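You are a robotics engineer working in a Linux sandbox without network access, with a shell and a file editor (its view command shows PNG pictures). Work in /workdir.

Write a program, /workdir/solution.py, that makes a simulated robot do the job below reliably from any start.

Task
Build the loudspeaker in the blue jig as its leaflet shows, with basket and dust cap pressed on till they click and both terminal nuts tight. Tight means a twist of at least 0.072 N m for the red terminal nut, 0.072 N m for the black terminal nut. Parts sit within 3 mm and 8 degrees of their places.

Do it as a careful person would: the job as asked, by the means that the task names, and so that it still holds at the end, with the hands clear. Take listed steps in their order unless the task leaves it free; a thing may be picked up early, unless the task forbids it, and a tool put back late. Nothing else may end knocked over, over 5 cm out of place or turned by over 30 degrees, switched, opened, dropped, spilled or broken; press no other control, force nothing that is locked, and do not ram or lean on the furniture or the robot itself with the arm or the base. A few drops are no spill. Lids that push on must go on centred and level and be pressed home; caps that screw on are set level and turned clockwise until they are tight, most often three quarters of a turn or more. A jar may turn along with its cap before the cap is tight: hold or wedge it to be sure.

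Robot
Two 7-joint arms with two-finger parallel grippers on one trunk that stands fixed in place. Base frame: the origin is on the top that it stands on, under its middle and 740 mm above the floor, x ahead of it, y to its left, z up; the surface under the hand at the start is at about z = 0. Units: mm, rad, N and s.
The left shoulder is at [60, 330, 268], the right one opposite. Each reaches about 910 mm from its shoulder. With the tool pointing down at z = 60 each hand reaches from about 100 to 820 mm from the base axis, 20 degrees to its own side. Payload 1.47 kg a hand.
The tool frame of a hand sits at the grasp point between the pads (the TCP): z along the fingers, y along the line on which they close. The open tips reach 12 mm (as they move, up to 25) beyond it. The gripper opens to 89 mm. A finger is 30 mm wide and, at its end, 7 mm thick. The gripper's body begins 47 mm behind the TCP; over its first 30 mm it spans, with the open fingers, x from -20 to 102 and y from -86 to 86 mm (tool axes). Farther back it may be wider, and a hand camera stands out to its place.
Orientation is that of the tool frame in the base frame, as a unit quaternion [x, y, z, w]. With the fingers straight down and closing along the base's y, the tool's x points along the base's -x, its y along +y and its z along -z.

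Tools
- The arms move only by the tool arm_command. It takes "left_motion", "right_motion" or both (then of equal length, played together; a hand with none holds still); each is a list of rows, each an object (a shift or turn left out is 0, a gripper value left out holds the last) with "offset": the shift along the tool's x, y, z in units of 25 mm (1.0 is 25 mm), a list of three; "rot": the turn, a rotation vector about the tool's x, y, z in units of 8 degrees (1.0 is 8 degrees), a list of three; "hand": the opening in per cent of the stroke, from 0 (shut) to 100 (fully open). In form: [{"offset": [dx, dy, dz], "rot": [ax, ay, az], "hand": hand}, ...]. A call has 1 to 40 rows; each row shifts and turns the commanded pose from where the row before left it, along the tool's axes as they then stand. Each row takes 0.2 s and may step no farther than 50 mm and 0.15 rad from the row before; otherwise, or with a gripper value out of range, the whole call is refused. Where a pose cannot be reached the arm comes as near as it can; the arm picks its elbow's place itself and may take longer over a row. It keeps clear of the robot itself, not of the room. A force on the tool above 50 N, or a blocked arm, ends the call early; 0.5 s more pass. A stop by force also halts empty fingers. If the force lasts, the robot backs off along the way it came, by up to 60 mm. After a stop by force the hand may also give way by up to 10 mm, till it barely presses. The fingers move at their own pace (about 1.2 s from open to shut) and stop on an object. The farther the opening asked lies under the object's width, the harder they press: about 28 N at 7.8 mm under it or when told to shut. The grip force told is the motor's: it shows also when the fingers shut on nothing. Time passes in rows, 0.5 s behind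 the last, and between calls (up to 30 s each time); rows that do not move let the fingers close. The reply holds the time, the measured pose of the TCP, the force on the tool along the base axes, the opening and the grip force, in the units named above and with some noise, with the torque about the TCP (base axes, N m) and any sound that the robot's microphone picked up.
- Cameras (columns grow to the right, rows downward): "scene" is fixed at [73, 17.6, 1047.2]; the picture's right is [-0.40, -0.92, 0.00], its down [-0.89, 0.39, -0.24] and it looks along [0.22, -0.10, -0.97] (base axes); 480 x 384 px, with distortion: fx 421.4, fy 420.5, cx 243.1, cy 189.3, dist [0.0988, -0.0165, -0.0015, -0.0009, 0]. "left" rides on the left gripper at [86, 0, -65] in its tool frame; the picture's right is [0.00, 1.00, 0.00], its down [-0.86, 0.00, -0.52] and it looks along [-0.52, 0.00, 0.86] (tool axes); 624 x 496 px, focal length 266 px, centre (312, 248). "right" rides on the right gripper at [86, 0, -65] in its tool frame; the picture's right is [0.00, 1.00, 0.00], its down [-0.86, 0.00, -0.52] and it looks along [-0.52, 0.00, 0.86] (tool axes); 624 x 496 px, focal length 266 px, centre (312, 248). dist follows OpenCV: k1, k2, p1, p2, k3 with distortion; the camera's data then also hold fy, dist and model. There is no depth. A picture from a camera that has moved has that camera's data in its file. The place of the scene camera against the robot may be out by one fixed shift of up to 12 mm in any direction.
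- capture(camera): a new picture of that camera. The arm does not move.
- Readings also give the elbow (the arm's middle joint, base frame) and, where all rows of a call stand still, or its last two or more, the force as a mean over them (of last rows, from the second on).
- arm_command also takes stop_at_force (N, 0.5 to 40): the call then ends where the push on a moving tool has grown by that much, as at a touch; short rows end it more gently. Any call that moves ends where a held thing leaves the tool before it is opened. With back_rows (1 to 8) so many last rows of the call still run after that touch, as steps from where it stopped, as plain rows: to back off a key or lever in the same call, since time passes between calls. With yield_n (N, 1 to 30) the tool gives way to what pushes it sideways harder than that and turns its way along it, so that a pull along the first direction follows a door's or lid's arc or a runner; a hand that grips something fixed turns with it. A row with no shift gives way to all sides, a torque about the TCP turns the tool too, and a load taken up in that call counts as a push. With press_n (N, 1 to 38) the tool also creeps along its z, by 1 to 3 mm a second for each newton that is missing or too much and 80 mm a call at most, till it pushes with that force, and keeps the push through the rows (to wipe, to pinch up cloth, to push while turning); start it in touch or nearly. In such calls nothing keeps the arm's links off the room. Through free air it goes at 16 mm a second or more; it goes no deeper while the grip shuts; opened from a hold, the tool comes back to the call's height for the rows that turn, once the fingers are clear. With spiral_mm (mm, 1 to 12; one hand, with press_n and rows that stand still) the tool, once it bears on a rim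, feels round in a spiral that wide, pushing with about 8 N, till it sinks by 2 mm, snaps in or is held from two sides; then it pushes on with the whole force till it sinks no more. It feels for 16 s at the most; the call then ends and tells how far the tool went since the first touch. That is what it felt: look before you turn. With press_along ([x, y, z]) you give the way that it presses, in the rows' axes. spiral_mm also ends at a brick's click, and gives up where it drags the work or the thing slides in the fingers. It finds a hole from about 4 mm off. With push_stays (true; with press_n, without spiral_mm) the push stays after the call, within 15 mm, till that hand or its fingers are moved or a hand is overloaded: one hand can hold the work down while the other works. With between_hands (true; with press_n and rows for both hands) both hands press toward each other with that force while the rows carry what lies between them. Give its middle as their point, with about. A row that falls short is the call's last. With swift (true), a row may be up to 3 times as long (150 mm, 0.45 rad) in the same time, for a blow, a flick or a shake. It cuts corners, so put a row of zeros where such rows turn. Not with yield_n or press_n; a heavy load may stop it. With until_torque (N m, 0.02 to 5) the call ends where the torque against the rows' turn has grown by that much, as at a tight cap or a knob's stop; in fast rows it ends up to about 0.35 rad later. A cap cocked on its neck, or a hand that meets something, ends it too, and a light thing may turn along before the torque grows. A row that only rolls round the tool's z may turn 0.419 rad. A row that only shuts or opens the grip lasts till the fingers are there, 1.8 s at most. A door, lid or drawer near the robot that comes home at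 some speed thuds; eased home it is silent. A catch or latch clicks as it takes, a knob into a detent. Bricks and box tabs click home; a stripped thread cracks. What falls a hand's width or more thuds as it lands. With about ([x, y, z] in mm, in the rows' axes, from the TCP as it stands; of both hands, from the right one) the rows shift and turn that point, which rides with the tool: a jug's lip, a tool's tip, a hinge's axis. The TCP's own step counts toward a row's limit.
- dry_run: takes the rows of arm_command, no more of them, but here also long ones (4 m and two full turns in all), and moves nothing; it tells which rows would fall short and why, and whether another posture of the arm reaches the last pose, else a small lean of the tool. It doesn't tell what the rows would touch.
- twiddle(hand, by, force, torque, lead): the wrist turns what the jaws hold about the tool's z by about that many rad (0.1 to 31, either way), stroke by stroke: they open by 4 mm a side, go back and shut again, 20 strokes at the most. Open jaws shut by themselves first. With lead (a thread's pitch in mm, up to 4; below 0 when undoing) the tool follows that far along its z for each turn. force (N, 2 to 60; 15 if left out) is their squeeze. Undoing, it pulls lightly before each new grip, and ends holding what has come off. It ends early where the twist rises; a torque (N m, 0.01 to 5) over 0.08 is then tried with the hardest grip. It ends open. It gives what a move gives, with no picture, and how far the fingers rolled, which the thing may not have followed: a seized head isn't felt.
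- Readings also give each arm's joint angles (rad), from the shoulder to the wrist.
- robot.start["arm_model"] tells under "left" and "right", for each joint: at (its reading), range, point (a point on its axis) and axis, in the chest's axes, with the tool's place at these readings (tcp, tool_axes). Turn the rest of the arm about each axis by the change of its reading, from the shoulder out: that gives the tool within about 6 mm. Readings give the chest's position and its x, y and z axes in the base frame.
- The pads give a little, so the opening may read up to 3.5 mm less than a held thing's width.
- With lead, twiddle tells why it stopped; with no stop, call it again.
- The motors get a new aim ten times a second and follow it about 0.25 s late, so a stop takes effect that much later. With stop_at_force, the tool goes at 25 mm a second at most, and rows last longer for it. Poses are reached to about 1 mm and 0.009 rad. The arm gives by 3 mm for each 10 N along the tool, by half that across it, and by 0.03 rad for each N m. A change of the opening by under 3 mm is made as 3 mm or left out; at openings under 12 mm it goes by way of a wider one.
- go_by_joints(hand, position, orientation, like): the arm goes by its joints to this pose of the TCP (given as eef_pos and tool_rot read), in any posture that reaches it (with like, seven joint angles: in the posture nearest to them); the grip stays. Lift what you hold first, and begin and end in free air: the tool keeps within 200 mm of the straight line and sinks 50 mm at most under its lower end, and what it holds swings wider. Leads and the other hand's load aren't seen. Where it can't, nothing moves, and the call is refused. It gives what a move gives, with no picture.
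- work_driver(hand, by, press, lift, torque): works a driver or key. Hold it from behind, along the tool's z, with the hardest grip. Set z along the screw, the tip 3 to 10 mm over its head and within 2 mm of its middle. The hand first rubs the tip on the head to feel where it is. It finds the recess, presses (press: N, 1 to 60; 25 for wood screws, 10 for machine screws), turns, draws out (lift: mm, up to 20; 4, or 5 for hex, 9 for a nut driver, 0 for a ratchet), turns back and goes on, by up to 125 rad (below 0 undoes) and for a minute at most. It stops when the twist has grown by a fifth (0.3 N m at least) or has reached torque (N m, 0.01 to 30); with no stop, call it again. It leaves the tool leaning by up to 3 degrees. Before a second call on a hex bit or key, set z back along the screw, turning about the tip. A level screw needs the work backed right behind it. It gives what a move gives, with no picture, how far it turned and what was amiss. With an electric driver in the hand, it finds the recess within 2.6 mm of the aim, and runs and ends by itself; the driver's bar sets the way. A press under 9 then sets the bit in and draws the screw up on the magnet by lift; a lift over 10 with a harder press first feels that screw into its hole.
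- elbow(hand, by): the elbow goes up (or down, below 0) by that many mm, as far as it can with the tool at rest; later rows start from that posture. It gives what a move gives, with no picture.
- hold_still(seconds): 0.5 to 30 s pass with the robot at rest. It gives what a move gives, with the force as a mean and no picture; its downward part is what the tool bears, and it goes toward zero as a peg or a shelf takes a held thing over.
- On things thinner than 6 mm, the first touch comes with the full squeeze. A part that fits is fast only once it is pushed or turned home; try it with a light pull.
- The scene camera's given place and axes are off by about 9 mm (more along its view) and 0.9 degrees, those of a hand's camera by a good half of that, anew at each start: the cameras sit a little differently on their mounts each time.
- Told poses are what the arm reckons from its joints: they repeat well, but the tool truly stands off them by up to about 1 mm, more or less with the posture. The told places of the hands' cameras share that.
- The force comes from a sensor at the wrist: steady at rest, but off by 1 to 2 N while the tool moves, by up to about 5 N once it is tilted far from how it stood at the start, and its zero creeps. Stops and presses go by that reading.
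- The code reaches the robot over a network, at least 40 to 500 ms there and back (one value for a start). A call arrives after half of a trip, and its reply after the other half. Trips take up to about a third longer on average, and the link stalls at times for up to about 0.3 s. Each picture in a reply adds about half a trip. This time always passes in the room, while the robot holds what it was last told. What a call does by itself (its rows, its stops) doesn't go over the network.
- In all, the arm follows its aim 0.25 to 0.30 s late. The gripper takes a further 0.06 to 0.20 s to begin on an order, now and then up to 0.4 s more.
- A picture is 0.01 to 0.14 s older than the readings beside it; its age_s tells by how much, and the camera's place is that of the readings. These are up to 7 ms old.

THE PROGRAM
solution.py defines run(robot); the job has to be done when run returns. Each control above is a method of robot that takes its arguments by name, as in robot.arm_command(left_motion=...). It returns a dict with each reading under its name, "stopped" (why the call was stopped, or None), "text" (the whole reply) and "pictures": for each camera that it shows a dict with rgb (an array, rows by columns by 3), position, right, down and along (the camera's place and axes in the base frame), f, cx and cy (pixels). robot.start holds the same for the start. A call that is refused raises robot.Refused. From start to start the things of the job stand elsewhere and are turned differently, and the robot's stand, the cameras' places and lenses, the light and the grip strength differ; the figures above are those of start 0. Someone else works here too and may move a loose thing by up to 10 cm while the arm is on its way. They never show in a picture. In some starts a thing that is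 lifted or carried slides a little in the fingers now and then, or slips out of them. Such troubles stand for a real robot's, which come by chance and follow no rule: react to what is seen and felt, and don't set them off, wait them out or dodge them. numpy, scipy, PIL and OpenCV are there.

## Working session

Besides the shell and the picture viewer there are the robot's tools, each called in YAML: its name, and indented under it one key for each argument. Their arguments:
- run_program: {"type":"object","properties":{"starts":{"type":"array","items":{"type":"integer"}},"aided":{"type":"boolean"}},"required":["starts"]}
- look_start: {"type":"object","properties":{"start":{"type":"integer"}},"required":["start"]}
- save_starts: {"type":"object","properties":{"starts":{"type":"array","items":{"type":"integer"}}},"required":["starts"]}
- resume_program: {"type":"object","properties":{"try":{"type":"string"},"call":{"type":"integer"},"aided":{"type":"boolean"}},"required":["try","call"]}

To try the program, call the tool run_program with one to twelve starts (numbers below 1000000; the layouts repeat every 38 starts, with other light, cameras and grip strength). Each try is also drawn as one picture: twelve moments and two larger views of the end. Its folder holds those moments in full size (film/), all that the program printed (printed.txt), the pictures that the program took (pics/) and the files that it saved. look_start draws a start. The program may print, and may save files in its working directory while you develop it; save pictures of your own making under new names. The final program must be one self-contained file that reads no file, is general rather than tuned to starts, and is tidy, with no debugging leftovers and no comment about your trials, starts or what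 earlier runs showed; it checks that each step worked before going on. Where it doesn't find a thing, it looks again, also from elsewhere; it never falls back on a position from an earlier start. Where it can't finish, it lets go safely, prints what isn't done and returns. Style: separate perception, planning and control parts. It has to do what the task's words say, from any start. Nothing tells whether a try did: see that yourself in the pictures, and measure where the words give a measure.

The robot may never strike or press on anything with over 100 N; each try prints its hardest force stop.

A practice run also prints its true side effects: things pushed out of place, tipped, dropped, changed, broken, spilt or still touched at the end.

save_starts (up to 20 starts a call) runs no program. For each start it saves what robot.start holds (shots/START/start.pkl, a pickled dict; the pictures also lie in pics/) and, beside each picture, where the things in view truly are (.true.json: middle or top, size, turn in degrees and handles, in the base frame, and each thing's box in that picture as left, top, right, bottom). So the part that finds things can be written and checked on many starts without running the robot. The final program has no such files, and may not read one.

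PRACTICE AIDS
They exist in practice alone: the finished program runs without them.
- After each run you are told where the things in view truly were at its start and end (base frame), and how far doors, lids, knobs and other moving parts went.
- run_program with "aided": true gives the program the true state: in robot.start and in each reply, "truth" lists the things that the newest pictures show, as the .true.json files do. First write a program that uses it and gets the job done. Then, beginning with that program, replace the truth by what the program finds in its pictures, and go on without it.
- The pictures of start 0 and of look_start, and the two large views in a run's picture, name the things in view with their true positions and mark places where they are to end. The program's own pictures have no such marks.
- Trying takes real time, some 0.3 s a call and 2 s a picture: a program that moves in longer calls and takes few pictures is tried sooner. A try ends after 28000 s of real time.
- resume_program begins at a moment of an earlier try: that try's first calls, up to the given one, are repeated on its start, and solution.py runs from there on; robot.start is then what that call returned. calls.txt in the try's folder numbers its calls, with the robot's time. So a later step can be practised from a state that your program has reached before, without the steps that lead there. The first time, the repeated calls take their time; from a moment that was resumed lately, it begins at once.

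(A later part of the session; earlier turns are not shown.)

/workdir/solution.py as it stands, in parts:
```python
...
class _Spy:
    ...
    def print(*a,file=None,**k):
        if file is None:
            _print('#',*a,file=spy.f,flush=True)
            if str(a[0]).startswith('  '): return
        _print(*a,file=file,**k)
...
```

run_program:
  starts: [83,92,98,100,102,103,104,105,106,107]

```text
start 83: the program ran to its end; ended at 1683 s after 972 calls; force stops 0; side effects: none; picture: runs/038_start83/film.png
truly, at the start (base frame, mm): pole plate middle [244.0, -74.0, 11.0], turned -89.0 degrees; copper ring middle [227.0, -142.0, 3.0], turned -74.0 degrees; ring magnet middle [263.0, 134.0, 6.0], turned -148.0 degrees; top plate middle [94.0, -234.0, 6.0], turned 48.0 degrees; red terminal collar middle [174.0, -428.0, 4.0], turned 73.0 degrees; black terminal collar middle [431.0, -112.0, 4.0], turned 64.0 degrees; yellow spider middle [165.0, -361.0, 4.0], turned -87.0 degrees; speaker cone middle [314.0, -352.0, 24.0], turned 79.0 degrees; gasket segment middle [433.0, -318.0, 5.0], turned 61.0 degrees; gasket segment middle [203.0, -264.0, 5.0], turned -75.0 degrees; gasket segment middle [48.0, -463.0, 5.0], turned -24.0 degrees; gasket segment middle [351.0, -368.0, 5.0], turned -123.0 degrees; speaker basket middle [413.0, 40.0, 29.0], turned -92.0 degrees; red terminal nut middle [340.0, -81.0, 6.0], turned -70.0 degrees; black terminal nut middle [409.0, -227.0, 6.0], turned -127.0 degrees; dust cap middle [149.0, -68.0, 7.0], turned 96.0 degrees
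truly, at the end (base frame, mm): pole plate middle [335.0, -185.0, 17.0], turned -71.0 degrees; copper ring middle [334.0, -185.0, 17.0], turned -54.0 degrees; ring magnet middle [334.0, -185.0, 17.0], turned -162.0 degrees; red terminal collar middle [256.0, -166.0, 71.0], turned -46.0 degrees; black terminal collar middle [256.0, -202.0, 71.0], turned -25.0 degrees; speaker cone middle [334.0, -185.0, 47.0], turned 112.0 degrees; gasket segment middle [284.0, -185.0, 73.0], turned 90.0 degrees; gasket segment middle [334.0, -136.0, 73.0], turned 0.0 degrees; gasket segment middle [383.0, -186.0, 73.0], turned -91.0 degrees; gasket segment middle [333.0, -235.0, 73.0], turned 180.0 degrees; speaker basket middle [321.0, -185.0, 57.0], turned -91.0 degrees; red terminal nut middle [256.0, -166.0, 81.0], turned -105.0 degrees; black terminal nut middle [255.0, -202.0, 81.0], turned 164.0 degrees; dust cap middle [334.0, -185.0, 66.0], turned 35.0 degrees; loudspeaker leaflet middle [594.0, -183.0, 133.0], turned -89.0 degrees; two-way speaker leaflet middle [588.0, 540.0, 133.0], turned -90.0 degrees
Drawing the top plate into the open.
Trouble: the basket does not sit right.
Drawing the gasket segment into the open.
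Drawing the gasket segment into the open.
Not done: basket
cpu 211

start 92: the program crashed; ended at 1412 s after 778 calls; force stops 0; side effects: none; picture: runs/038_start92/film.png
truly, at the start (base frame, mm): pole plate middle [485.0, -144.0, 11.0], turned -102.0 degrees; copper ring middle [174.0, -259.0, 3.0], turned 103.0 degrees; ring magnet middle [212.0, -53.0, 6.0], turned 124.0 degrees; top plate middle [304.0, -103.0, 6.0], turned 102.0 degrees; red terminal collar middle [318.0, -571.0, 4.0], turned 1.0 degrees; black terminal collar middle [507.0, -334.0, 4.0], turned -103.0 degrees; yellow spider middle [171.0, -166.0, 4.0], turned -2.0 degrees; speaker cone middle [197.0, -473.0, 24.0], turned -142.0 degrees; gasket segment middle [319.0, -505.0, 5.0], turned 61.0 degrees; gasket segment middle [447.0, -377.0, 5.0], turned 81.0 degrees; gasket segment middle [333.0, -376.0, 5.0], turned 64.0 degrees; gasket segment middle [42.0, -413.0, 5.0], turned -174.0 degrees; speaker basket middle [443.0, 8.0, 29.0], turned 162.0 degrees; red terminal nut middle [470.0, -220.0, 6.0], turned 26.0 degrees; black terminal nut middle [179.0, -333.0, 6.0], turned 52.0 degrees; dust cap middle [384.0, -142.0, 7.0], turned -63.0 degrees
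truly, at the end (base frame, mm): pole plate middle [385.0, -234.0, 17.0], turned -111.0 degrees; ring magnet middle [386.0, -234.0, 17.0], turned 83.0 degrees; top plate middle [385.0, -234.0, 26.0], turned 77.0 degrees; black terminal collar middle [308.0, -253.0, 71.0], turned -29.0 degrees; speaker cone middle [385.0, -234.0, 47.0], turned -171.0 degrees; gasket segment middle [384.0, -183.0, 73.0], turned 1.0 degrees; gasket segment middle [335.0, -235.0, 73.0], turned 91.0 degrees; gasket segment middle [333.0, -376.0, 5.0], turned 64.0 degrees; gasket segment middle [104.0, -515.0, 5.0], turned -173.0 degrees; speaker basket middle [372.0, -234.0, 57.0], turned -89.0 degrees; red terminal nut middle [307.0, -217.0, 81.0], turned 66.0 degrees; black terminal nut middle [308.0, -253.0, 81.0], turned 33.0 degrees; dust cap middle [385.0, -234.0, 68.0], turned -107.0 degrees; two-way speaker leaflet middle [639.0, 490.0, 133.0], turned -90.0 degrees; open speaker cabinet middle [360.0, 490.0, 49.0], turned -90.0 degrees; damping block middle [490.0, 370.0, 15.0], turned -90.0 degrees
Trouble: the fingers do not hold the copper ring.
Drawing the red collar into the open.
Trouble: the cone does not sit right.
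Drawing the gasket segment into the open.
cpu 142
Traceback (most recent call last):
  File "solution.py", line 2469, in run
    try: (globals().get('experiment') or _run)(spy)
         ~~~~~~~~~~~~~~~~~~~~~~~~~~~~~~~~~~~~~^^^^^
  File "solution.py", line 2415, in run
    builder.persist(builder.do, step)
    ~~~~~~~~~~~~~~~^^^^^^^^^^^^^^^^^^
  File "solution.py", line 2377, in persist
    return action(*arguments)
  File "solution.py", line 2352, in do
    self.fit(step)
    ~~~~~~~~^^^^^^
  File "solution.py", line 2239, in fit
    self.place(thing, step, seat)
    ~~~~~~~~~~^^^^^^^^^^^^^^^^^^^
  File "solution.py", line 2250, in place
    if self.take(thing, ways_for):
       ~~~~~~~~~^^^^^^^^^^^^^^^^^
  File "solution.py", line 2112, in take
    thing = self.free(thing, waiting)
  File "solution.py", line 2051, in free
    thing = self.drag(thing, drag)
  File "solution.py", line 2094, in drag
    self.find_lost()
    ~~~~~~~~~~~~~~^^
  File "solution.py", line 1932, in find_lost
    self.survey(area, 2)
    ~~~~~~~~~~~^^^^^^^^^
  File "solution.py", line 1866, in survey
    return self.look_from(survey_poses(self.planner, self.camera, area, self.views, count, self.arm.posture))
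           ~~~~~~~~~~~~~~^^^^^^^^^^^^^^^^^^^^^^^^^^^^^^^^^^^^^^^^^^^^^^^^^^^^^^^^^^^^^^^^^^^^^^^^^^^^^^^^^^^^
  File "solution.py", line 1856, in look_from
    self.arm.travel(pose)
    ~~~~~~~~~~~~~~~^^^^^^
  File "solution.py", line 1818, in travel
    route = self.planner.route(self.posture, posture, self.hand, barred=stop)
  File "solution.py", line 1275, in route
    route = self.route_among(np.array(stops), hand, barred)
  File "solution.py", line 1299, in route_among
    costs[0] *= [length(self.swings(start, stop)[0] - barred) > 0.05 for stop in stops]
                                    ^^^^^
NameError: name 'start' is not defined. Did you mean: 'apart'?

start 98: the program ran to its end; ended at 1397 s after 723 calls; force stops 0; side effects: none; picture: runs/038_start98/film.png
truly, at the start (base frame, mm): pole plate middle [78.0, -150.0, 11.0], turned 47.0 degrees; copper ring middle [248.0, -151.0, 3.0], turned -119.0 degrees; ring magnet middle [172.0, -40.0, 6.0], turned -113.0 degrees; top plate middle [334.0, -129.0, 6.0], turned 77.0 degrees; red terminal collar middle [132.0, -485.0, 4.0], turned 130.0 degrees; black terminal collar middle [251.0, -551.0, 4.0], turned 43.0 degrees; yellow spider middle [248.0, -289.0, 4.0], turned 93.0 degrees; speaker cone middle [366.0, -426.0, 24.0], turned -160.0 degrees; gasket segment middle [413.0, -311.0, 5.0], turned 7.0 degrees; gasket segment middle [226.0, -381.0, 5.0], turned 83.0 degrees; gasket segment middle [485.0, -237.0, 5.0], turned -39.0 degrees; gasket segment middle [164.0, -317.0, 5.0], turned 77.0 degrees; speaker basket middle [420.0, 23.0, 29.0], turned -28.0 degrees; red terminal nut middle [268.0, -34.0, 6.0], turned 11.0 degrees; black terminal nut middle [96.0, -403.0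, 6.0], turned -39.0 degrees; dust cap middle [612.0, -524.0, 7.0], turned -172.0 degrees
truly, at the end (base frame, mm): pole plate middle [385.0, -236.0, 17.0], turned -70.0 degrees; copper ring middle [385.0, -235.0, 17.0], turned -147.0 degrees; ring magnet middle [385.0, -236.0, 17.0], turned -168.0 degrees; top plate middle [385.0, -236.0, 26.0], turned 66.0 degrees; red terminal collar middle [308.0, -216.0, 71.0], turned -130.0 degrees; black terminal collar middle [307.0, -252.0, 71.0], turned 96.0 degrees; yellow spider middle [248.0, -289.0, 4.0], turned 93.0 degrees; speaker cone middle [366.0, -426.0, 24.0], turned -160.0 degrees; gasket segment middle [413.0, -311.0, 5.0], turned 7.0 degrees; gasket segment middle [226.0, -381.0, 5.0], turned 83.0 degrees; gasket segment middle [485.0, -237.0, 5.0], turned -39.0 degrees; gasket segment middle [164.0, -317.0, 5.0], turned 77.0 degrees; speaker basket middle [372.0, -236.0, 57.0], turned -92.0 degrees; red terminal nut middle [307.0, -216.0, 81.0], turned -103.0 degrees; black terminal nut middle [92.0, -400.0, 6.0], turned -37.0 degrees; dust cap middle [612.0, -524.0, 7.0], turned -172.0 degrees
Trouble: stopped in row 5 (right hand): the held thing left the tool.
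Trouble: stopped in row 5 (right hand): the held thing left the tool.
Trouble: stopped in row 6 (right hand): the held thing left the tool.
Drawing the black nut into the open.
Trouble: the hand fell short.
Drawing the black nut into the open.
Drawing the black nut into the open.
Trouble: the hand fell short.
Drawing the black nut into the open.
Trouble: the hand fell short.
Trouble: there is no way to take the black nut.
Drawing the black nut into the open.
Trouble: there is no way to take the black nut.
Trouble: there is no way to take the black nut.
Trouble: there is no way to take the black nut.
Trouble: there is no way to take the black nut.
Trouble: there is no way to take the black nut.
Trouble: there is no way to take the black nut.
Trouble: there is no way to take the black nut.
Trouble: there is no way to take the black nut.
Giving up: too many tries failed.
Not done: black nut, spider, cone, dust cap, gasket segment, gasket segment, gasket segment, gasket segment
cpu 374

start 100: the program crashed; ended at 1344 s after 694 calls; force stops 0; side effects: dr gasket is still touched; picture: runs/038_start100/film.png
truly, at the start (base frame, mm): pole plate middle [332.0, -44.0, 11.0], turned -60.0 degrees; copper ring middle [232.0, 61.0, 3.0], turned -136.0 degrees; top plate middle [261.0, -349.0, 6.0], turned 122.0 degrees; red terminal collar middle [425.0, -271.0, 4.0], turned 50.0 degrees; black terminal collar middle [316.0, -280.0, 4.0], turned -118.0 degrees; yellow spider middle [159.0, -177.0, 4.0], turned 135.0 degrees; speaker cone middle [372.0, -473.0, 25.0], turned -65.0 degrees; gasket segment middle [168.0, -248.0, 5.0], turned -1.0 degrees; gasket segment middle [56.0, -244.0, 5.0], turned 176.0 degrees; gasket segment middle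 [457.0, -200.0, 5.0], turned 96.0 degrees; speaker basket middle [435.0, 133.0, 29.0], turned -65.0 degrees; red terminal nut middle [255.0, -73.0, 6.0], turned 27.0 degrees; black terminal nut middle [270.0, -423.0, 6.0], turned 74.0 degrees; dust cap middle [435.0, -55.0, 7.0], turned -1.0 degrees; cone stand middle [440.0, -430.0, 12.0], turned -90.0 degrees; loudspeaker leaflet middle [589.0, -185.0, 133.0], turned -90.0 degrees
truly, at the end (base frame, mm): ring magnet middle [335.0, -184.0, 17.0], turned -105.0 degrees; red terminal collar middle [257.0, -167.0, 71.0], turned 21.0 degrees; speaker cone middle [335.0, -184.0, 47.0], turned 31.0 degrees; gasket segment middle [88.0, -433.0, 5.0], turned 23.0 degrees; gasket segment middle [323.0, -332.0, 5.0], turned -94.0 degrees; gasket segment middle [120.0, -177.0, 93.0], turned 174.0 degrees; gasket segment middle [457.0, -200.0, 5.0], turned 96.0 degrees; speaker basket middle [322.0, -185.0, 57.0], turned -89.0 degrees; red terminal nut middle [257.0, -168.0, 81.0], turned -24.0 degrees; black terminal nut middle [258.0, -204.0, 81.0], turned 110.0 degrees; dust cap middle [335.0, -184.0, 66.0], turned -12.0 degrees; two-way speaker leaflet middle [588.0, 540.0, 133.0], turned -90.0 degrees; damping block middle [440.0, 350.0, 15.0], turned -90.0 degrees; port tube middle [460.0, 280.0, 24.0], turned -90.0 degrees; loudspeaker leaflet middle [589.0, -185.0, 133.0], turned -90.0 degrees
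Trouble: stopped (right hand): the held thing left the tool.
Trouble: stopped (right hand): the held thing left the tool.
Drawing the gasket segment into the open.
cpu 117
Traceback (most recent call last):
  File "solution.py", line 2469, in run
    try: (globals().get('experiment') or _run)(spy)
         ~~~~~~~~~~~~~~~~~~~~~~~~~~~~~~~~~~~~~^^^^^
  File "solution.py", line 2415, in run
    builder.persist(builder.do, step)
    ~~~~~~~~~~~~~~~^^^^^^^^^^^^^^^^^^
  File "solution.py", line 2377, in persist
    return action(*arguments)
  File "solution.py", line 2352, in do
    self.fit(step)
    ~~~~~~~~^^^^^^
  File "solution.py", line 2239, in fit
    self.place(thing, step, seat)
    ~~~~~~~~~~^^^^^^^^^^^^^^^^^^^
  File "solution.py", line 2258, in place
    self.set_aside()
    ~~~~~~~~~~~~~~^^
  File "solution.py", line 2171, in set_aside
    way = self.head_for(settings_down(self.planner, load, spots, arm.posture), f'put the {load.shape} down')
  File "solution.py", line 2033, in head_for
    self.arm.travel(way.hover, way.posture)
    ~~~~~~~~~~~~~~~^^^^^^^^^^^^^^^^^^^^^^^^
  File "solution.py", line 1818, in travel
    route = self.planner.route(self.posture, posture, self.hand, barred=stop)
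  File "solution.py", line 1275, in route
    route = self.route_among(np.array(stops), hand, barred)
  File "solution.py", line 1299, in route_among
    costs[0] *= [length(self.swings(start, stop)[0] - barred) > 0.05 for stop in stops]
                                    ^^^^^
NameError: name 'start' is not defined. Did you mean: 'apart'?

start 102: the program ran to its end; ended at 1356 s after 778 calls; force stops 0; side effects: none; picture: runs/038_start102/film.png
truly, at the start (base frame, mm): pole plate middle [93.0, -157.0, 11.0], turned 43.0 degrees; copper ring middle [304.0, 2.0, 3.0], turned 121.0 degrees; ring magnet middle [226.0, -83.0, 6.0], turned -54.0 degrees; top plate middle [172.0, -258.0, 6.0], turned 166.0 degrees; red terminal collar middle [509.0, -118.0, 4.0], turned -97.0 degrees; black terminal collar middle [367.0, -329.0, 4.0], turned -116.0 degrees; yellow spider middle [434.0, -81.0, 4.0], turned -61.0 degrees; speaker cone middle [401.0, -165.0, 25.0], turned 54.0 degrees; gasket segment middle [261.0, -274.0, 5.0], turned -46.0 degrees; gasket segment middle [349.0, -407.0, 5.0], turned 80.0 degrees; gasket segment middle [161.0, -349.0, 5.0], turned 73.0 degrees; gasket segment middle [406.0, -495.0, 5.0], turned 74.0 degrees; speaker basket middle [499.0, 82.0, 29.0], turned 115.0 degrees; red terminal nut middle [464.0, -320.0, 6.0], turned -166.0 degrees; black terminal nut middle [329.0, -527.0, 6.0], turned -139.0 degrees; dust cap middle [234.0, -463.0, 7.0], turned 72.0 degrees
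truly, at the end (base frame, mm): copper ring middle [385.0, -235.0, 17.0], turned 47.0 degrees; ring magnet middle [386.0, -236.0, 17.0], turned -68.0 degrees; red terminal collar middle [309.0, -216.0, 71.0], turned -177.0 degrees; black terminal collar middle [308.0, -252.0, 71.0], turned -107.0 degrees; yellow spider middle [386.0, -236.0, 44.0], turned -122.0 degrees; speaker cone middle [385.0, -236.0, 47.0], turned -20.0 degrees; gasket segment middle [387.0, -186.0, 73.0], turned -1.0 degrees; gasket segment middle [336.0, -236.0, 73.0], turned 89.0 degrees; gasket segment middle [386.0, -286.0, 73.0], turned 179.0 degrees; gasket segment middle [436.0, -238.0, 73.0], turned -91.0 degrees; speaker basket middle [373.0, -236.0, 57.0], turned -91.0 degrees; red terminal nut middle [308.0, -216.0, 81.0], turned 170.0 degrees; black terminal nut middle [308.0, -252.0, 81.0], turned -147.0 degrees; dust cap middle [385.0, -236.0, 66.0], turned 86.0 degrees; loudspeaker leaflet middle [639.0, -235.0, 133.0], turned -90.0 degrees; two-way speaker leaflet middle [639.0, 490.0, 133.0], turned -90.0 degrees
Moving the cone out of the way.
The loudspeaker is built.
cpu 94

start 103: the program ran to its end; ended at 1282 s after 600 calls; force stops 3, the hardest at 64 N; side effects: dr basket is still touched; dr nut red is still touched; picture: runs/038_start103/film.png
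truly, at the start (base frame, mm): pole plate middle [321.0, 67.0, 11.0], turned 166.0 degrees; copper ring middle [401.0, -41.0, 3.0], turned 140.0 degrees; ring magnet middle [323.0, 233.0, 6.0], turned 167.0 degrees; top plate middle [172.0, 107.0, 6.0], turned 67.0 degrees; red terminal collar middle [315.0, -405.0, 4.0], turned -107.0 degrees; yellow spider middle [147.0, -95.0, 4.0], turned -20.0 degrees; speaker cone middle [205.0, -308.0, 24.0], turned 139.0 degrees; gasket segment middle [365.0, -284.0, 5.0], turned -20.0 degrees; gasket segment middle [456.0, -263.0, 5.0], turned -113.0 degrees; gasket segment middle [391.0, -366.0, 5.0], turned 6.0 degrees; gasket segment middle [506.0, -445.0, 5.0], turned 3.0 degrees; speaker basket middle [457.0, 87.0, 29.0], turned -95.0 degrees; red terminal nut middle [257.0, -3.0, 6.0], turned -67.0 degrees; black terminal nut middle [226.0, -182.0, 6.0], turned 180.0 degrees; dust cap middle [481.0, -114.0, 7.0], turned 138.0 degrees; cone stand middle [490.0, -380.0, 12.0], turned -90.0 degrees
truly, at the end (base frame, mm): pole plate middle [385.0, -135.0, 17.0], turned 145.0 degrees; copper ring middle [385.0, -135.0, 17.0], turned 166.0 degrees; ring magnet middle [384.0, -135.0, 17.0], turned 136.0 degrees; top plate middle [414.0, -136.0, 204.0], turned 58.0 degrees; red terminal collar middle [341.0, -167.0, 252.0], turned 68.0 degrees; yellow spider middle [147.0, -95.0, 4.0], turned -20.0 degrees; speaker cone middle [195.0, -308.0, 24.0], turned 89.0 degrees; gasket segment middle [365.0, -284.0, 5.0], turned -20.0 degrees; gasket segment middle [462.0, -265.0, 5.0], turned -100.0 degrees; gasket segment middle [392.0, -370.0, 5.0], turned 0.0 degrees; gasket segment middle [506.0, -445.0, 5.0], turned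 3.0 degrees; speaker basket middle [404.0, -142.0, 236.0], turned -52.0 degrees; red terminal nut middle [342.0, -165.0, 265.0], turned -77.0 degrees; black terminal nut middle [226.0, -182.0, 6.0], turned 180.0 degrees; dust cap middle [481.0, -114.0, 7.0], turned 138.0 degrees; loudspeaker leaflet middle [653.0, -181.0, 133.0], turned -90.0 degrees
Trouble: the fingers do not hold the pole plate.
Trouble: the fingers missed the red nut.
Trouble: the red nut does not sit right.
Moving the cone out of the way.
Trouble: the cone is not where it was.
Trouble: the red nut was not found.
Trouble: the red nut was not found.
Giving up: too many tries failed.
Not done: red nut, black nut, spider, cone, dust cap, gasket segment, gasket segment, gasket segment, gasket segment
cpu 193

start 104: the program ran to its end; ended at 1104 s after 686 calls; force stops 1, the hardest at 50 N; side effects: none; picture: runs/038_start104/film.png
truly, at the start (base frame, mm): pole plate middle [221.0, 208.0, 11.0], turned 63.0 degrees; copper ring middle [244.0, 116.0, 3.0], turned 34.0 degrees; ring magnet middle [446.0, 140.0, 6.0], turned 157.0 degrees; top plate middle [163.0, -49.0, 6.0], turned 118.0 degrees; red terminal collar middle [474.0, -164.0, 4.0], turned 64.0 degrees; black terminal collar middle [317.0, 39.0, 4.0], turned 39.0 degrees; yellow spider middle [356.0, -253.0, 4.0], turned -94.0 degrees; speaker cone middle [254.0, -382.0, 24.0], turned -35.0 degrees; gasket segment middle [166.0, -157.0, 5.0], turned -167.0 degrees; gasket segment middle [615.0, -456.0, 5.0], turned 171.0 degrees; gasket segment middle [405.0, -436.0, 5.0], turned -82.0 degrees; gasket segment middle [257.0, -300.0, 5.0], turned 133.0 degrees; speaker basket middle [426.0, -12.0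, 29.0], turned -3.0 degrees; red terminal nut middle [249.0, -84.0, 6.0], turned -119.0 degrees; black terminal nut middle [618.0, -374.0, 6.0], turned 99.0 degrees; dust cap middle [250.0, -137.0, 7.0], turned 67.0 degrees
truly, at the end (base frame, mm): pole plate middle [498.0, -224.0, 11.0], turned -173.0 degrees; copper ring middle [539.0, -300.0, 3.0], turned -154.0 degrees; ring magnet middle [526.0, -259.0, 9.0], turned 52.0 degrees; top plate middle [479.0, 140.0, 55.0], turned 168.0 degrees; red terminal collar middle [480.0, 227.0, 17.0], turned 137.0 degrees; black terminal collar middle [530.0, -108.0, 4.0], turned 168.0 degrees; yellow spider middle [356.0, -253.0, 4.0], turned -94.0 degrees; speaker cone middle [187.0, -45.0, 24.0], turned -118.0 degrees; gasket segment middle [166.0, -157.0, 5.0], turned -167.0 degrees; gasket segment middle [615.0, -456.0, 5.0], turned 171.0 degrees; gasket segment middle [405.0, -436.0, 5.0], turned -82.0 degrees; gasket segment middle [257.0, -300.0, 5.0], turned 133.0 degrees; speaker basket middle [482.0, 157.0, 25.0], turned -14.0 degrees; red terminal nut middle [481.0, 228.0, 7.0], turned -45.0 degrees; black terminal nut middle [618.0, -374.0, 6.0], turned 99.0 degrees; dust cap middle [250.0, -137.0, 7.0], turned 67.0 degrees
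Trouble: the fingers missed the red nut.
Trouble: the red nut does not sit right.
Moving the cone out of the way.
Trouble: the red nut was not found.
Moving the cone out of the way.
Trouble: the red nut was not found.
Moving the cone out of the way.
Trouble: the red nut was not found.
Giving up: too many tries failed.
Not done: red nut, black nut, spider, cone, dust cap, gasket segment, gasket segment, gasket segment, gasket segment
cpu 160

start 105: the program ran to its end; ended at 1464 s after 855 calls; force stops 0; side effects: none; picture: runs/038_start105/film.png
truly, at the start (base frame, mm): pole plate middle [400.0, -120.0, 11.0], turned -112.0 degrees; copper ring middle [326.0, -98.0, 3.0], turned 13.0 degrees; ring magnet middle [185.0, 82.0, 6.0], turned 7.0 degrees; top plate middle [248.0, -106.0, 6.0], turned -177.0 degrees; red terminal collar middle [426.0, -404.0, 4.0], turned -120.0 degrees; black terminal collar middle [329.0, -464.0, 4.0], turned 141.0 degrees; yellow spider middle [412.0, -321.0, 4.0], turned -163.0 degrees; speaker cone middle [386.0, -367.0, 25.0], turned -80.0 degrees; gasket segment middle [207.0, -401.0, 5.0], turned 74.0 degrees; gasket segment middle [188.0, -296.0, 5.0], turned 86.0 degrees; gasket segment middle [477.0, -553.0, 5.0], turned -170.0 degrees; gasket segment middle [117.0, -449.0, 5.0], turned 40.0 degrees; speaker basket middle [451.0, 73.0, 29.0], turned 176.0 degrees; red terminal nut middle [144.0, -208.0, 6.0], turned -34.0 degrees; black terminal nut middle [507.0, -310.0, 6.0], turned 170.0 degrees; dust cap middle [272.0, -413.0, 7.0], turned 62.0 degrees
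truly, at the end (base frame, mm): pole plate middle [385.0, -236.0, 17.0], turned -155.0 degrees; copper ring middle [385.0, -236.0, 17.0], turned -15.0 degrees; ring magnet middle [386.0, -236.0, 17.0], turned -34.0 degrees; top plate middle [386.0, -236.0, 26.0], turned 152.0 degrees; red terminal collar middle [309.0, -216.0, 71.0], turned -151.0 degrees; yellow spider middle [385.0, -236.0, 44.0], turned -147.0 degrees; speaker cone middle [385.0, -236.0, 47.0], turned 139.0 degrees; gasket segment middle [336.0, -236.0, 73.0], turned 88.0 degrees; gasket segment middle [385.0, -286.0, 73.0], turned 179.0 degrees; gasket segment middle [387.0, -187.0, 73.0], turned -1.0 degrees; gasket segment middle [436.0, -236.0, 73.0], turned -90.0 degrees; speaker basket middle [373.0, -236.0, 57.0], turned -91.0 degrees; red terminal nut middle [308.0, -216.0, 81.0], turned 137.0 degrees; black terminal nut middle [307.0, -252.0, 81.0], turned -140.0 degrees; dust cap middle [385.0, -236.0, 68.0], turned 62.0 degrees; loudspeaker leaflet middle [644.0, -242.0, 133.0], turned -91.0 degrees
Moving the cone out of the way.
Trouble: the spider is not where it was.
Drawing the gasket segment into the open.
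The loudspeaker is built.
cpu 132

start 106: the program ran to its end; ended at 2089 s after 1046 calls; force stops 0; side effects: none; picture: runs/038_start106/film.png
truly, at the start (base frame, mm): pole plate middle [218.0, -15.0, 11.0], turned -7.0 degrees; copper ring middle [166.0, -274.0, 3.0], turned -91.0 degrees; ring magnet middle [238.0, 100.0, 6.0], turned -108.0 degrees; top plate middle [218.0, 206.0, 6.0], turned -45.0 degrees; red terminal collar middle [59.0, -157.0, 4.0], turned -74.0 degrees; black terminal collar middle [96.0, -97.0, 4.0], turned -6.0 degrees; yellow spider middle [277.0, -379.0, 4.0], turned 96.0 degrees; speaker cone middle [478.0, -420.0, 24.0], turned -83.0 degrees; gasket segment middle [150.0, -402.0, 5.0], turned 3.0 degrees; gasket segment middle [383.0, -463.0, 5.0], turned -142.0 degrees; gasket segment middle [-23.0, -183.0, 5.0], turned -48.0 degrees; gasket segment middle [385.0, -212.0, 5.0], turned 84.0 degrees; speaker basket middle [367.0, 95.0, 29.0], turned -90.0 degrees; red terminal nut middle [320.0, -31.0, 6.0], turned 60.0 degrees; black terminal nut middle [231.0, -285.0, 6.0], turned -149.0 degrees; dust cap middle [272.0, -228.0, 7.0], turned 52.0 degrees
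truly, at the end (base frame, mm): pole plate middle [285.0, -135.0, 17.0], turned -23.0 degrees; ring magnet middle [285.0, -136.0, 17.0], turned -137.0 degrees; top plate middle [285.0, -136.0, 26.0], turned -91.0 degrees; red terminal collar middle [208.0, -117.0, 71.0], turned -139.0 degrees; black terminal collar middle [207.0, -152.0, 71.0], turned 42.0 degrees; yellow spider middle [285.0, -135.0, 44.0], turned 140.0 degrees; speaker cone middle [285.0, -135.0, 47.0], turned 20.0 degrees; gasket segment middle [285.0, -86.0, 73.0], turned 0.0 degrees; gasket segment middle [335.0, -136.0, 73.0], turned -90.0 degrees; gasket segment middle [285.0, -185.0, 73.0], turned -180.0 degrees; gasket segment middle [235.0, -135.0, 73.0], turned 90.0 degrees; speaker basket middle [272.0, -136.0, 57.0], turned -91.0 degrees; red terminal nut middle [207.0, -116.0, 81.0], turned 38.0 degrees; black terminal nut middle [207.0, -152.0, 81.0], turned 112.0 degrees; dust cap middle [285.0, -135.0, 68.0], turned 82.0 degrees; loudspeaker leaflet middle [539.0, -135.0, 133.0], turned -90.0 degrees
Drawing the gasket segment into the open.
Drawing the gasket segment into the open.
Drawing the gasket segment into the open.
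Drawing the gasket segment into the open.
Drawing the gasket segment into the open.
Drawing the gasket segment into the open.
Drawing the gasket segment into the open.
The loudspeaker is built.
cpu 492

start 107: the program ran to its end; ended at 1129 s after 691 calls; force stops 0; side effects: none; picture: runs/038_start107/film.png
truly, at the start (base frame, mm): pole plate middle [126.0, -105.0, 11.0], turned 8.0 degrees; copper ring middle [358.0, -36.0, 3.0], turned -26.0 degrees; ring magnet middle [215.0, 171.0, 6.0], turned -110.0 degrees; top plate middle [239.0, -22.0, 6.0], turned -157.0 degrees; red terminal collar middle [233.0, -347.0, 4.0], turned -141.0 degrees; black terminal collar middle [348.0, -153.0, 4.0], turned -138.0 degrees; yellow spider middle [311.0, -249.0, 4.0], turned 160.0 degrees; speaker cone middle [314.0, -432.0, 24.0], turned 73.0 degrees; gasket segment middle [389.0, -232.0, 5.0], turned -78.0 degrees; gasket segment middle [113.0, -207.0, 5.0], turned 99.0 degrees; gasket segment middle [398.0, -462.0, 5.0], turned -152.0 degrees; gasket segment middle [159.0, -419.0, 5.0], turned -93.0 degrees; speaker basket middle [367.0, 95.0, 29.0], turned -90.0 degrees; red terminal nut middle [162.0, -306.0, 6.0], turned -163.0 degrees; dust cap middle [196.0, -251.0, 7.0], turned 67.0 degrees; loudspeaker leaflet middle [546.0, -152.0, 133.0], turned -91.0 degrees
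truly, at the end (base frame, mm): pole plate middle [285.0, -135.0, 17.0], turned -37.0 degrees; copper ring middle [285.0, -134.0, 17.0], turned -55.0 degrees; ring magnet middle [286.0, -135.0, 17.0], turned 175.0 degrees; top plate middle [286.0, -135.0, 26.0], turned 159.0 degrees; red terminal collar middle [208.0, -118.0, 71.0], turned 158.0 degrees; black terminal collar middle [209.0, -153.0, 71.0], turned 163.0 degrees; yellow spider middle [311.0, -249.0, 4.0], turned 160.0 degrees; speaker cone middle [314.0, -432.0, 24.0], turned 73.0 degrees; gasket segment middle [389.0, -232.0, 5.0], turned -78.0 degrees; gasket segment middle [113.0, -207.0, 5.0], turned 99.0 degrees; gasket segment middle [398.0, -462.0, 5.0], turned -152.0 degrees; gasket segment middle [159.0, -419.0, 5.0], turned -93.0 degrees; speaker basket middle [273.0, -135.0, 57.0], turned -90.0 degrees; black terminal nut middle [2.0, -74.0, 6.0], turned 35.0 degrees; dust cap middle [196.0, -251.0, 7.0], turned 67.0 degrees; loudspeaker leaflet middle [546.0, -152.0, 133.0], turned -91.0 degrees
^^^^^^^^^^^^^^^^^^^^^^^^^^^^^^^^^^^^^
  File "solution.py", line 1854, in look_from
    for pose in poses:
                ^^^^^
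  File "solution.py", line 1343, in survey_poses
    rays, quality = map(np.array, zip(*[rays_from(Sight(pose, camera, FULL_OPENING)) for pose in poses]))
    ^^^^^^^^^^^^^
ValueError: not enough values to unpack (expected 2, got 0)

Trouble: the red nut is not where it was.
Trouble: the red nut is not where it was.
Trouble: the red nut is not where it was.
Trouble: not enough values to unpack (expected 2, got 0).
Traceback (most recent call last):
  File "solution.py", line 2376, in persist
    self.find_lost()
    ~~~~~~~~~~~~~~^^
  File "solution.py", line 1932, in find_lost
    self.survey(area, 2)
    ~~~~~~~~~~~^^^^^^^^^
  File "solution.py", line 1866, in survey
    return self.look_from(survey_poses(self.planner, self.camera, area, self.views, count, self.arm.posture))
           ~~~~~~~~~~~~~~^^^^^^^^^^^^^^^^^^^^^^^^^^^^^^^^^^^^^^^^^^^^^^^^^^^^^^^^^^^^^^^^^^^^^^^^^^^^^^^^^^^^
  File "solution.py", line 1854, in look_from
    for pose in poses:
                ^^^^^
  File "solution.py", line 1343, in survey_poses
    rays, quality = map(np.array, zip(*[rays_from(Sight(pose, camera, FULL_OPENING)) for pose in poses]))
    ^^^^^^^^^^^^^
ValueError: not enough values to unpack (expected 2, got 0)

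Trouble: the red nut is not where it was.
Trouble: the red nut is not where it was.
Trouble: not enough values to unpack (expected 2, got 0).
Traceback (most recent call last):
  File "solution.py", line 2376, in persist
    self.find_lost()
    ~~~~~~~~~~~~~~^^
  File "solution.py", line 1932, in find_lost
    self.survey(area, 2)
    ~~~~~~~~~~~^^^^^^^^^
  File "solution.py", line 1866, in survey
    return self.look_from(survey_poses(self.planner, self.camera, area, self.views, count, self.arm.posture))
           ~~~~~~~~~~~~~~^^^^^^^^^^^^^^^^^^^^^^^^^^^^^^^^^^^^^^^^^^^^^^^^^^^^^^^^^^^^^^^^^^^^^^^^^^^^^^^^^^^^
  File "solution.py", line 1854, in look_from
    for pose in poses:
                ^^^^^
  File "solution.py", line 1343, in survey_poses
    rays, quality = map(np.array, zip(*[rays_from(Sight(pose, camera, FULL_OPENING)) for pose in poses]))
    ^^^^^^^^^^^^^
ValueError: not enough values to unpack (expected 2, got 0)

Trouble: the red nut is not where it was.
Giving up: too many tries failed.
Not done: red nut, black nut, spider, cone, dust cap, gasket segment, gasket segment, gasket segment, gasket segment
cpu 146
```

```bash
cd /workdir && sed -i 's/self.swings(start, stop)\[0\] - barred/self.swings(stops[0], stop)[0] - barred/' src/f_planning.py && cat > dev/lint.py <<'EOF'
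import symtable,builtins,sys,ast,re
src=open(sys.argv[1]).read();top=symtable.symtable(src,'s','exec')
known={s.get_name() for s in top.get_symbols() if s.is_assigned() or s.is_imported()}|set(dir(builtins))
def walk(t):
    for s in t.get_symbols():
        if s.is_referenced() and s.is_global() and s.get_name() not in known: print('UNDEFINED',s.get_name(),'in',t.get_name())
    for c in t.get_children(): walk(c)
walk(top)
tree=ast.parse(src)
attrs={n.attr for n in ast.walk(tree) if isinstance(n,ast.Attribute) and isinstance(n.ctx,ast.Store)}|{n.name for n in ast.walk(tree) if isinstance(n,ast.FunctionDef)}|{n.id for c in ast.walk(tree) if isinstance(c,ast.ClassDef) for b in c.body if not isinstance(b,ast.FunctionDef) for n in ast.walk(b) if isinstance(n,ast.Name)}
for n in ast.walk(tree):
    if isinstance(n,ast.Attribute) and n.attr not in attrs:
        o=ast.unparse(n.value).split('.')[-1]
        if o in('self','arm','scene','planner','chain','thing','way','grasp','step','load','hand','camera','view','shape','grip') and n.attr!='tolist': print('ATTR?',ast.unparse(n),n.lineno)
if len(sys.argv)>2:
    for f in ast.walk(tree):
        if isinstance(f,ast.FunctionDef):
            L={n.id for n in ast.walk(f) if isinstance(n,ast.Name) and isinstance(n.ctx,ast.Load)}
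            for v in ({n.id for n in ast.walk(f) if isinstance(n,ast.Name)}|{a.arg for a in f.args.args})-L-{'_','self'}: print('unused',v,'in',f.name)
    for name in (known-set(dir(builtins)))|attrs:
        if len(re.findall(r'\b'+name+r'\b',src))==1 and name not in('run','__repr__'): print('never used',name)
    for i,l in enumerate(src.split('\n'),1):
        if len(l)>120: print('long',i,l[:60])
EOF
echo 'python dev/lint.py solution.py' >> mk.sh; ./mk.sh; for s in 103 104; do ./pr 038_start$s 140 | grep -A22 -m1 -e '--- red nut'; n=$(grep -B3 -m1 'fingers missed' runs/038_start$s/log.txt | grep -o '^[0-9]*' | tail -1); ./lg 038_start$s $((n-6)) $((n+7)) 200; done
```

```text
--- red nut 595.1 301
locate red nut [0.2 0 -0.2] [257.3 -4.1 0] 0.98
down red nut lean 0 20.5 20.9 True [0.5 0.1 0.3 -0.1 -0.1 0]
grip [-0.4 0.2 0] 0.88
load 20.9 [-0.5 0.2 0] 0.4
seat [-0.1 0.2 0.2 0.1 -0.1 0.1] [-0.1 -0.3 -0.6] True False
basket [0.5 0 28 -0.1 0 -0.4] 0.76
built red nut [0.1 0 0.8] 0.85 True
stroke 270 [-0.7 0.8 3 -0.1 0 89.7] [-2.8 -0.5 3.6] 0.02 False 
stroke 270 [-0.5 -0.3 4.5 -0.1 0.5 89.8] [-1.4 -3.2 -0.1] 0.03 False 
stroke 270 [-0.1 0 3.6 0.1 -0.1 90.1] [-0.1 -0.1 -0.6] 0.02 False thud
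Trouble: the fingers missed the red nut.
--- red nut 724.4 356
basket [0.5 3.1 28.2 0.3 -0.2 -1.5] 0.16
built red nut [-4 -3 0.6 -0.3 0.3 0] 0.26 False
built red nut [-2.1 -3 0.1 -0.2 0.1 0] 0.18 False
built red nut [-2.6 -3.1 -1.2] 0.17 False
basket [-2.8 2.4 28 0.3 0.6 2.8] 0.16
built red nut [-3.5 -3.7 -0.3 0.4 -0.2 0] 0.16 False
built red nut [-1.7 -3.2 0 -0.2 -0.5 0] 0.12 False
built red nut [-2 -3.2 -1.6 0.1 -0.2 0] 0.14 False
basket [-2.8 3.3 28.6 0 0.2 2.3] 0.15
built red nut [-4 -3.1 0.6 -0.2 0.7 0] 0.15 False
346 ac {(30,{'rot': [0.0,0.0,1.125],[0.0,0.0,0.001]}),'until_torque': 0.06} -> 704.6 [307.3,-116.4,109.5] [-0.1,-0.1,-0.6] [0.11,0.03,0.02] 37.7 23.5 ['head pan,tilt: [-0.265,1.073]','heard: thud']
#   stroke 270 [-0.1  0.   3.6  0.1 -0.1 90.1] [-0.1 -0.1 -0.6] 0.02 False thud
347 ac {(1,{'hand': 28.121})} -> 705.8 [307.2,-116.4,109.5] [-0.2,-0.1,-0.7] [0.1,0.01,0.02] 37.7 23.9 ['head pan,tilt: [-0.265,1.073]']
348 ac {(1,{[-0.002,-0.0,-0.56],})} -> 707.1 [307.5,-116.2,124.7] [0.1,0.0,-2.5] [0.1,0.07,0.0] 37.7 24.1 ['head pan,tilt: [-0.265,1.073]']
349 ac {(1,{'hand': 30.934})} -> 708.3 [307.4,-116.2,124.3] [0.0,-0.1,-2.4] [0.1,0.03,0.01] 37.7 23.9 ['head pan,tilt: [-0.265,1.073]']
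350 gj {'position': [307.37,-116.42,125.9],} -> 714.4 [307.5,-116.7,125.8] [-0.2,0.1,-2.7] [0.09,-0.14,0.0] 37.7 24.3 ['head pan,tilt: [-0.265,1.073]']
351 ac {(1,{[0.0,-0.0,0.652],}),'stop_at_force': 5.0} -> 716.0 [307.5,-116.4,109.9] [-0.2,0.0,-2.1] [0.05,-0.12,0.03] 37.7 24.1 ['head pan,tilt: [-0.265,1.073]']
352 ac {(1,{'hand': 0.0})} -> 717.2 [307.5,-116.5,110.1] [-0.1,0.1,-2.6] [0.1,-0.13,0.02] 37.7 25.2 ['head pan,tilt: [-0.265,1.073]']
# Trouble: the fingers missed the red nut.
353 ac {(1,{'hand': 48.031})} -> 719.5 [307.2,-115.8,108.9] [-0.3,0.2,-2.8] [0.11,-0.17,-0.01] 43.9 1.3 ['head pan,tilt: [-0.265,1.073]']
354 ac {(2,{[0.0,0.0,-0.326],})} -> 720.7 [307.1,-116.0,117.6] [0.0,-0.2,-0.9] [-0.01,-0.1,0.04] 43.9 4.0 ['head pan,tilt: [-0.265,1.073]','stopped in row 2: the held thing left the tool']
355 ac {(1,{[-0.007,-0.019,-0.332],'rot': [-0.004,0.028,-0.009]})} -> 722.6 [307.1,-116.3,125.4] [-0.3,-0.2,-2.1] [0.01,-0.16,0.04] 42.7 6.9 ['head pan,tilt: [-0.265,1.073]']
356 ac {(1,{[0.0,0.0,0.0],})} -> 724.4 [307.1,-115.9,126.0] [-0.4,0.1,-2.7] [0.14,-0.18,-0.01] 39.6 1.1 ['head pan,tilt: [-0.265,1.073]']
#   --- red nut 724.4 356
359 gj {'position': [317.8,-118.92,180.68],} -> 729.0 [318.2,-119.0,180.8] [-0.1,-0.1,-2.6] [-0.07,-0.11,0.01] 40.1 0.8 ['head pan,tilt: [-0.265,1.073]']
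--- red nut 412.7 261
locate red nut [-0.1 0.2 -0.1] [248.3 -85 0.3] 1.0
down red nut lean 0 20.5 20.5 True [0.2 0.2 -0.7 0.2 0.2 -0.1]
grip [0.1 -0.1 0] 0.98
load 20.5 [0.2 -0.2 0] 0.2
seat [0.3 0.5 1 0.2 -0.1 -0.1] [-0.2 0.4 0] True False
basket [0.6 0.6 28.1 0.1 0 0.4] 0.8
built red nut [0.1 -0.2 1 -0.5 0.3 0] 0.88 True
stroke 270 [-0.1 0.5 3.3 0 -0.4 90] [-3.5 1.2 2.9] 0.02 False 
stroke 270 [-0.2 0.7 4.5 -0.3 0 90.1] [-1.4 0.3 -0.2] -0.02 False 
stroke 270 [-1.5 1.5 4.4 0.1 0.4 -54.2] [-0.7 0.3 -0.6] 0.0 True thud
Trouble: the fingers missed the red nut.
--- red nut 509.9 314
basket [0.2 2.6 28.6 -0.2 0.1 1.7] 0.2
built red nut [3.9 2.6 -0.9 0.4 0 0] 0.31 False
built red nut [3.8 3.3 -1.2 0 0.2 0] 0.3 False
built red nut [-1.3 1.2 -0.1 0.1 0.5 0] 0.26 True
basket [-0.3 1.5 27.9 0 -0.1 0.5] 0.16
built red nut [-1.3 1 1 0 -0.3 0] 0.33 True
built red nut [-1.3 1.1 -0.8 -0.2 -0.2 0] 0.31 True
built red nut [-1 1.2 -1.4 0.4 -0.2 0] 0.27 True
basket [0.7 0.4 28.1 -0.2 -0.1 0.6] 0.13
built red nut [-1.4 1 0.9] 0.23 True
305 ac {(30,{'rot': [0.0,0.0,1.125],[0.0,0.0,0.001]}),'until_torque': 0.06} -> 498.4 [305.9,-115.7,110.9] [-0.7,0.3,-0.6] [-0.03,-0.07,0.0] 0.0 21.8 ['heard: thud','stops so far: 1,the hardest at 50 N
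#   stroke 270 [ -1.5   1.5   4.4   0.1   0.4 -54.2] [-0.7  0.3 -0.6] 0.0 True thud
306 ac {(1,{'hand': 28.121})} -> 499.7 [305.9,-115.7,111.0] [-0.7,0.3,-0.5] [-0.03,-0.08,0.0] 24.8 0.1 ['stops so far: 1,the hardest at 50 N']
307 ac {(1,{[0.004,-0.0,-0.56],})} -> 500.5 [305.9,-115.6,125.2] [-0.6,0.2,-0.5] [-0.02,-0.07,-0.01] 24.8 0.0 ['stops so far: 1,the hardest at 50 N']
308 ac {(1,{'hand': 30.934})} -> 501.9 [305.8,-115.7,125.0] [-0.7,0.2,-0.7] [-0.01,-0.08,-0.01] 28.1 0.0 ['stops so far: 1,the hardest at 50 N']
309 gj {'position': [307.35,-117.19,126.54],} -> 503.7 [307.9,-117.0,126.2] [-0.7,0.1,-0.4] [0.0,-0.07,0.0] 28.1 0.0 ['stops so far: 1,the hardest at 50 N']
310 ac {(1,{[0.0,-0.0,0.67],}),'stop_at_force': 5.0} -> 505.0 [307.3,-116.6,110.0] [-0.8,0.1,-0.6] [0.01,-0.1,-0.01] 28.1 0.0 ['stops so far: 1,the hardest at 50 N']
311 ac {(1,{'hand': 0.0})} -> 506.4 [307.2,-116.7,109.8] [-0.7,0.1,-0.5] [0.0,-0.09,0.0] 0.0 22.9 ['stops so far: 1,the hardest at 50 N']
# Trouble: the fingers missed the red nut.
312 ac {(1,{'hand': 5.624})} -> 508.0 [307.2,-116.7,109.8] [-0.6,0.1,-0.5] [-0.01,-0.07,0.0] 3.9 0.0 ['stops so far: 1,the hardest at 50 N']
313 ac {(2,{[0.0,0.0,-0.335],})} -> 509.1 [307.0,-116.9,126.5] [-0.4,0.1,-0.4] [-0.01,-0.04,0.0] 3.9 0.0 ['stops so far: 1,the hardest at 50 N']
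314 ac {(1,{[0.0,0.0,0.0],})} -> 509.9 [307.1,-116.8,126.4] [-0.7,0.1,-0.6] [-0.01,-0.08,0.0] 3.9 0.0 ['stops so far: 1,the hardest at 50 N']
#   --- red nut 509.9 314
317 gj {'position': [306.35,-134.37,177.1],} -> 514.0 [306.4,-134.0,177.2] [-0.7,0.2,-0.6] [-0.02,-0.08,-0.01] 3.9 0.1 ['stops so far: 1,the hardest at 50 N']
```

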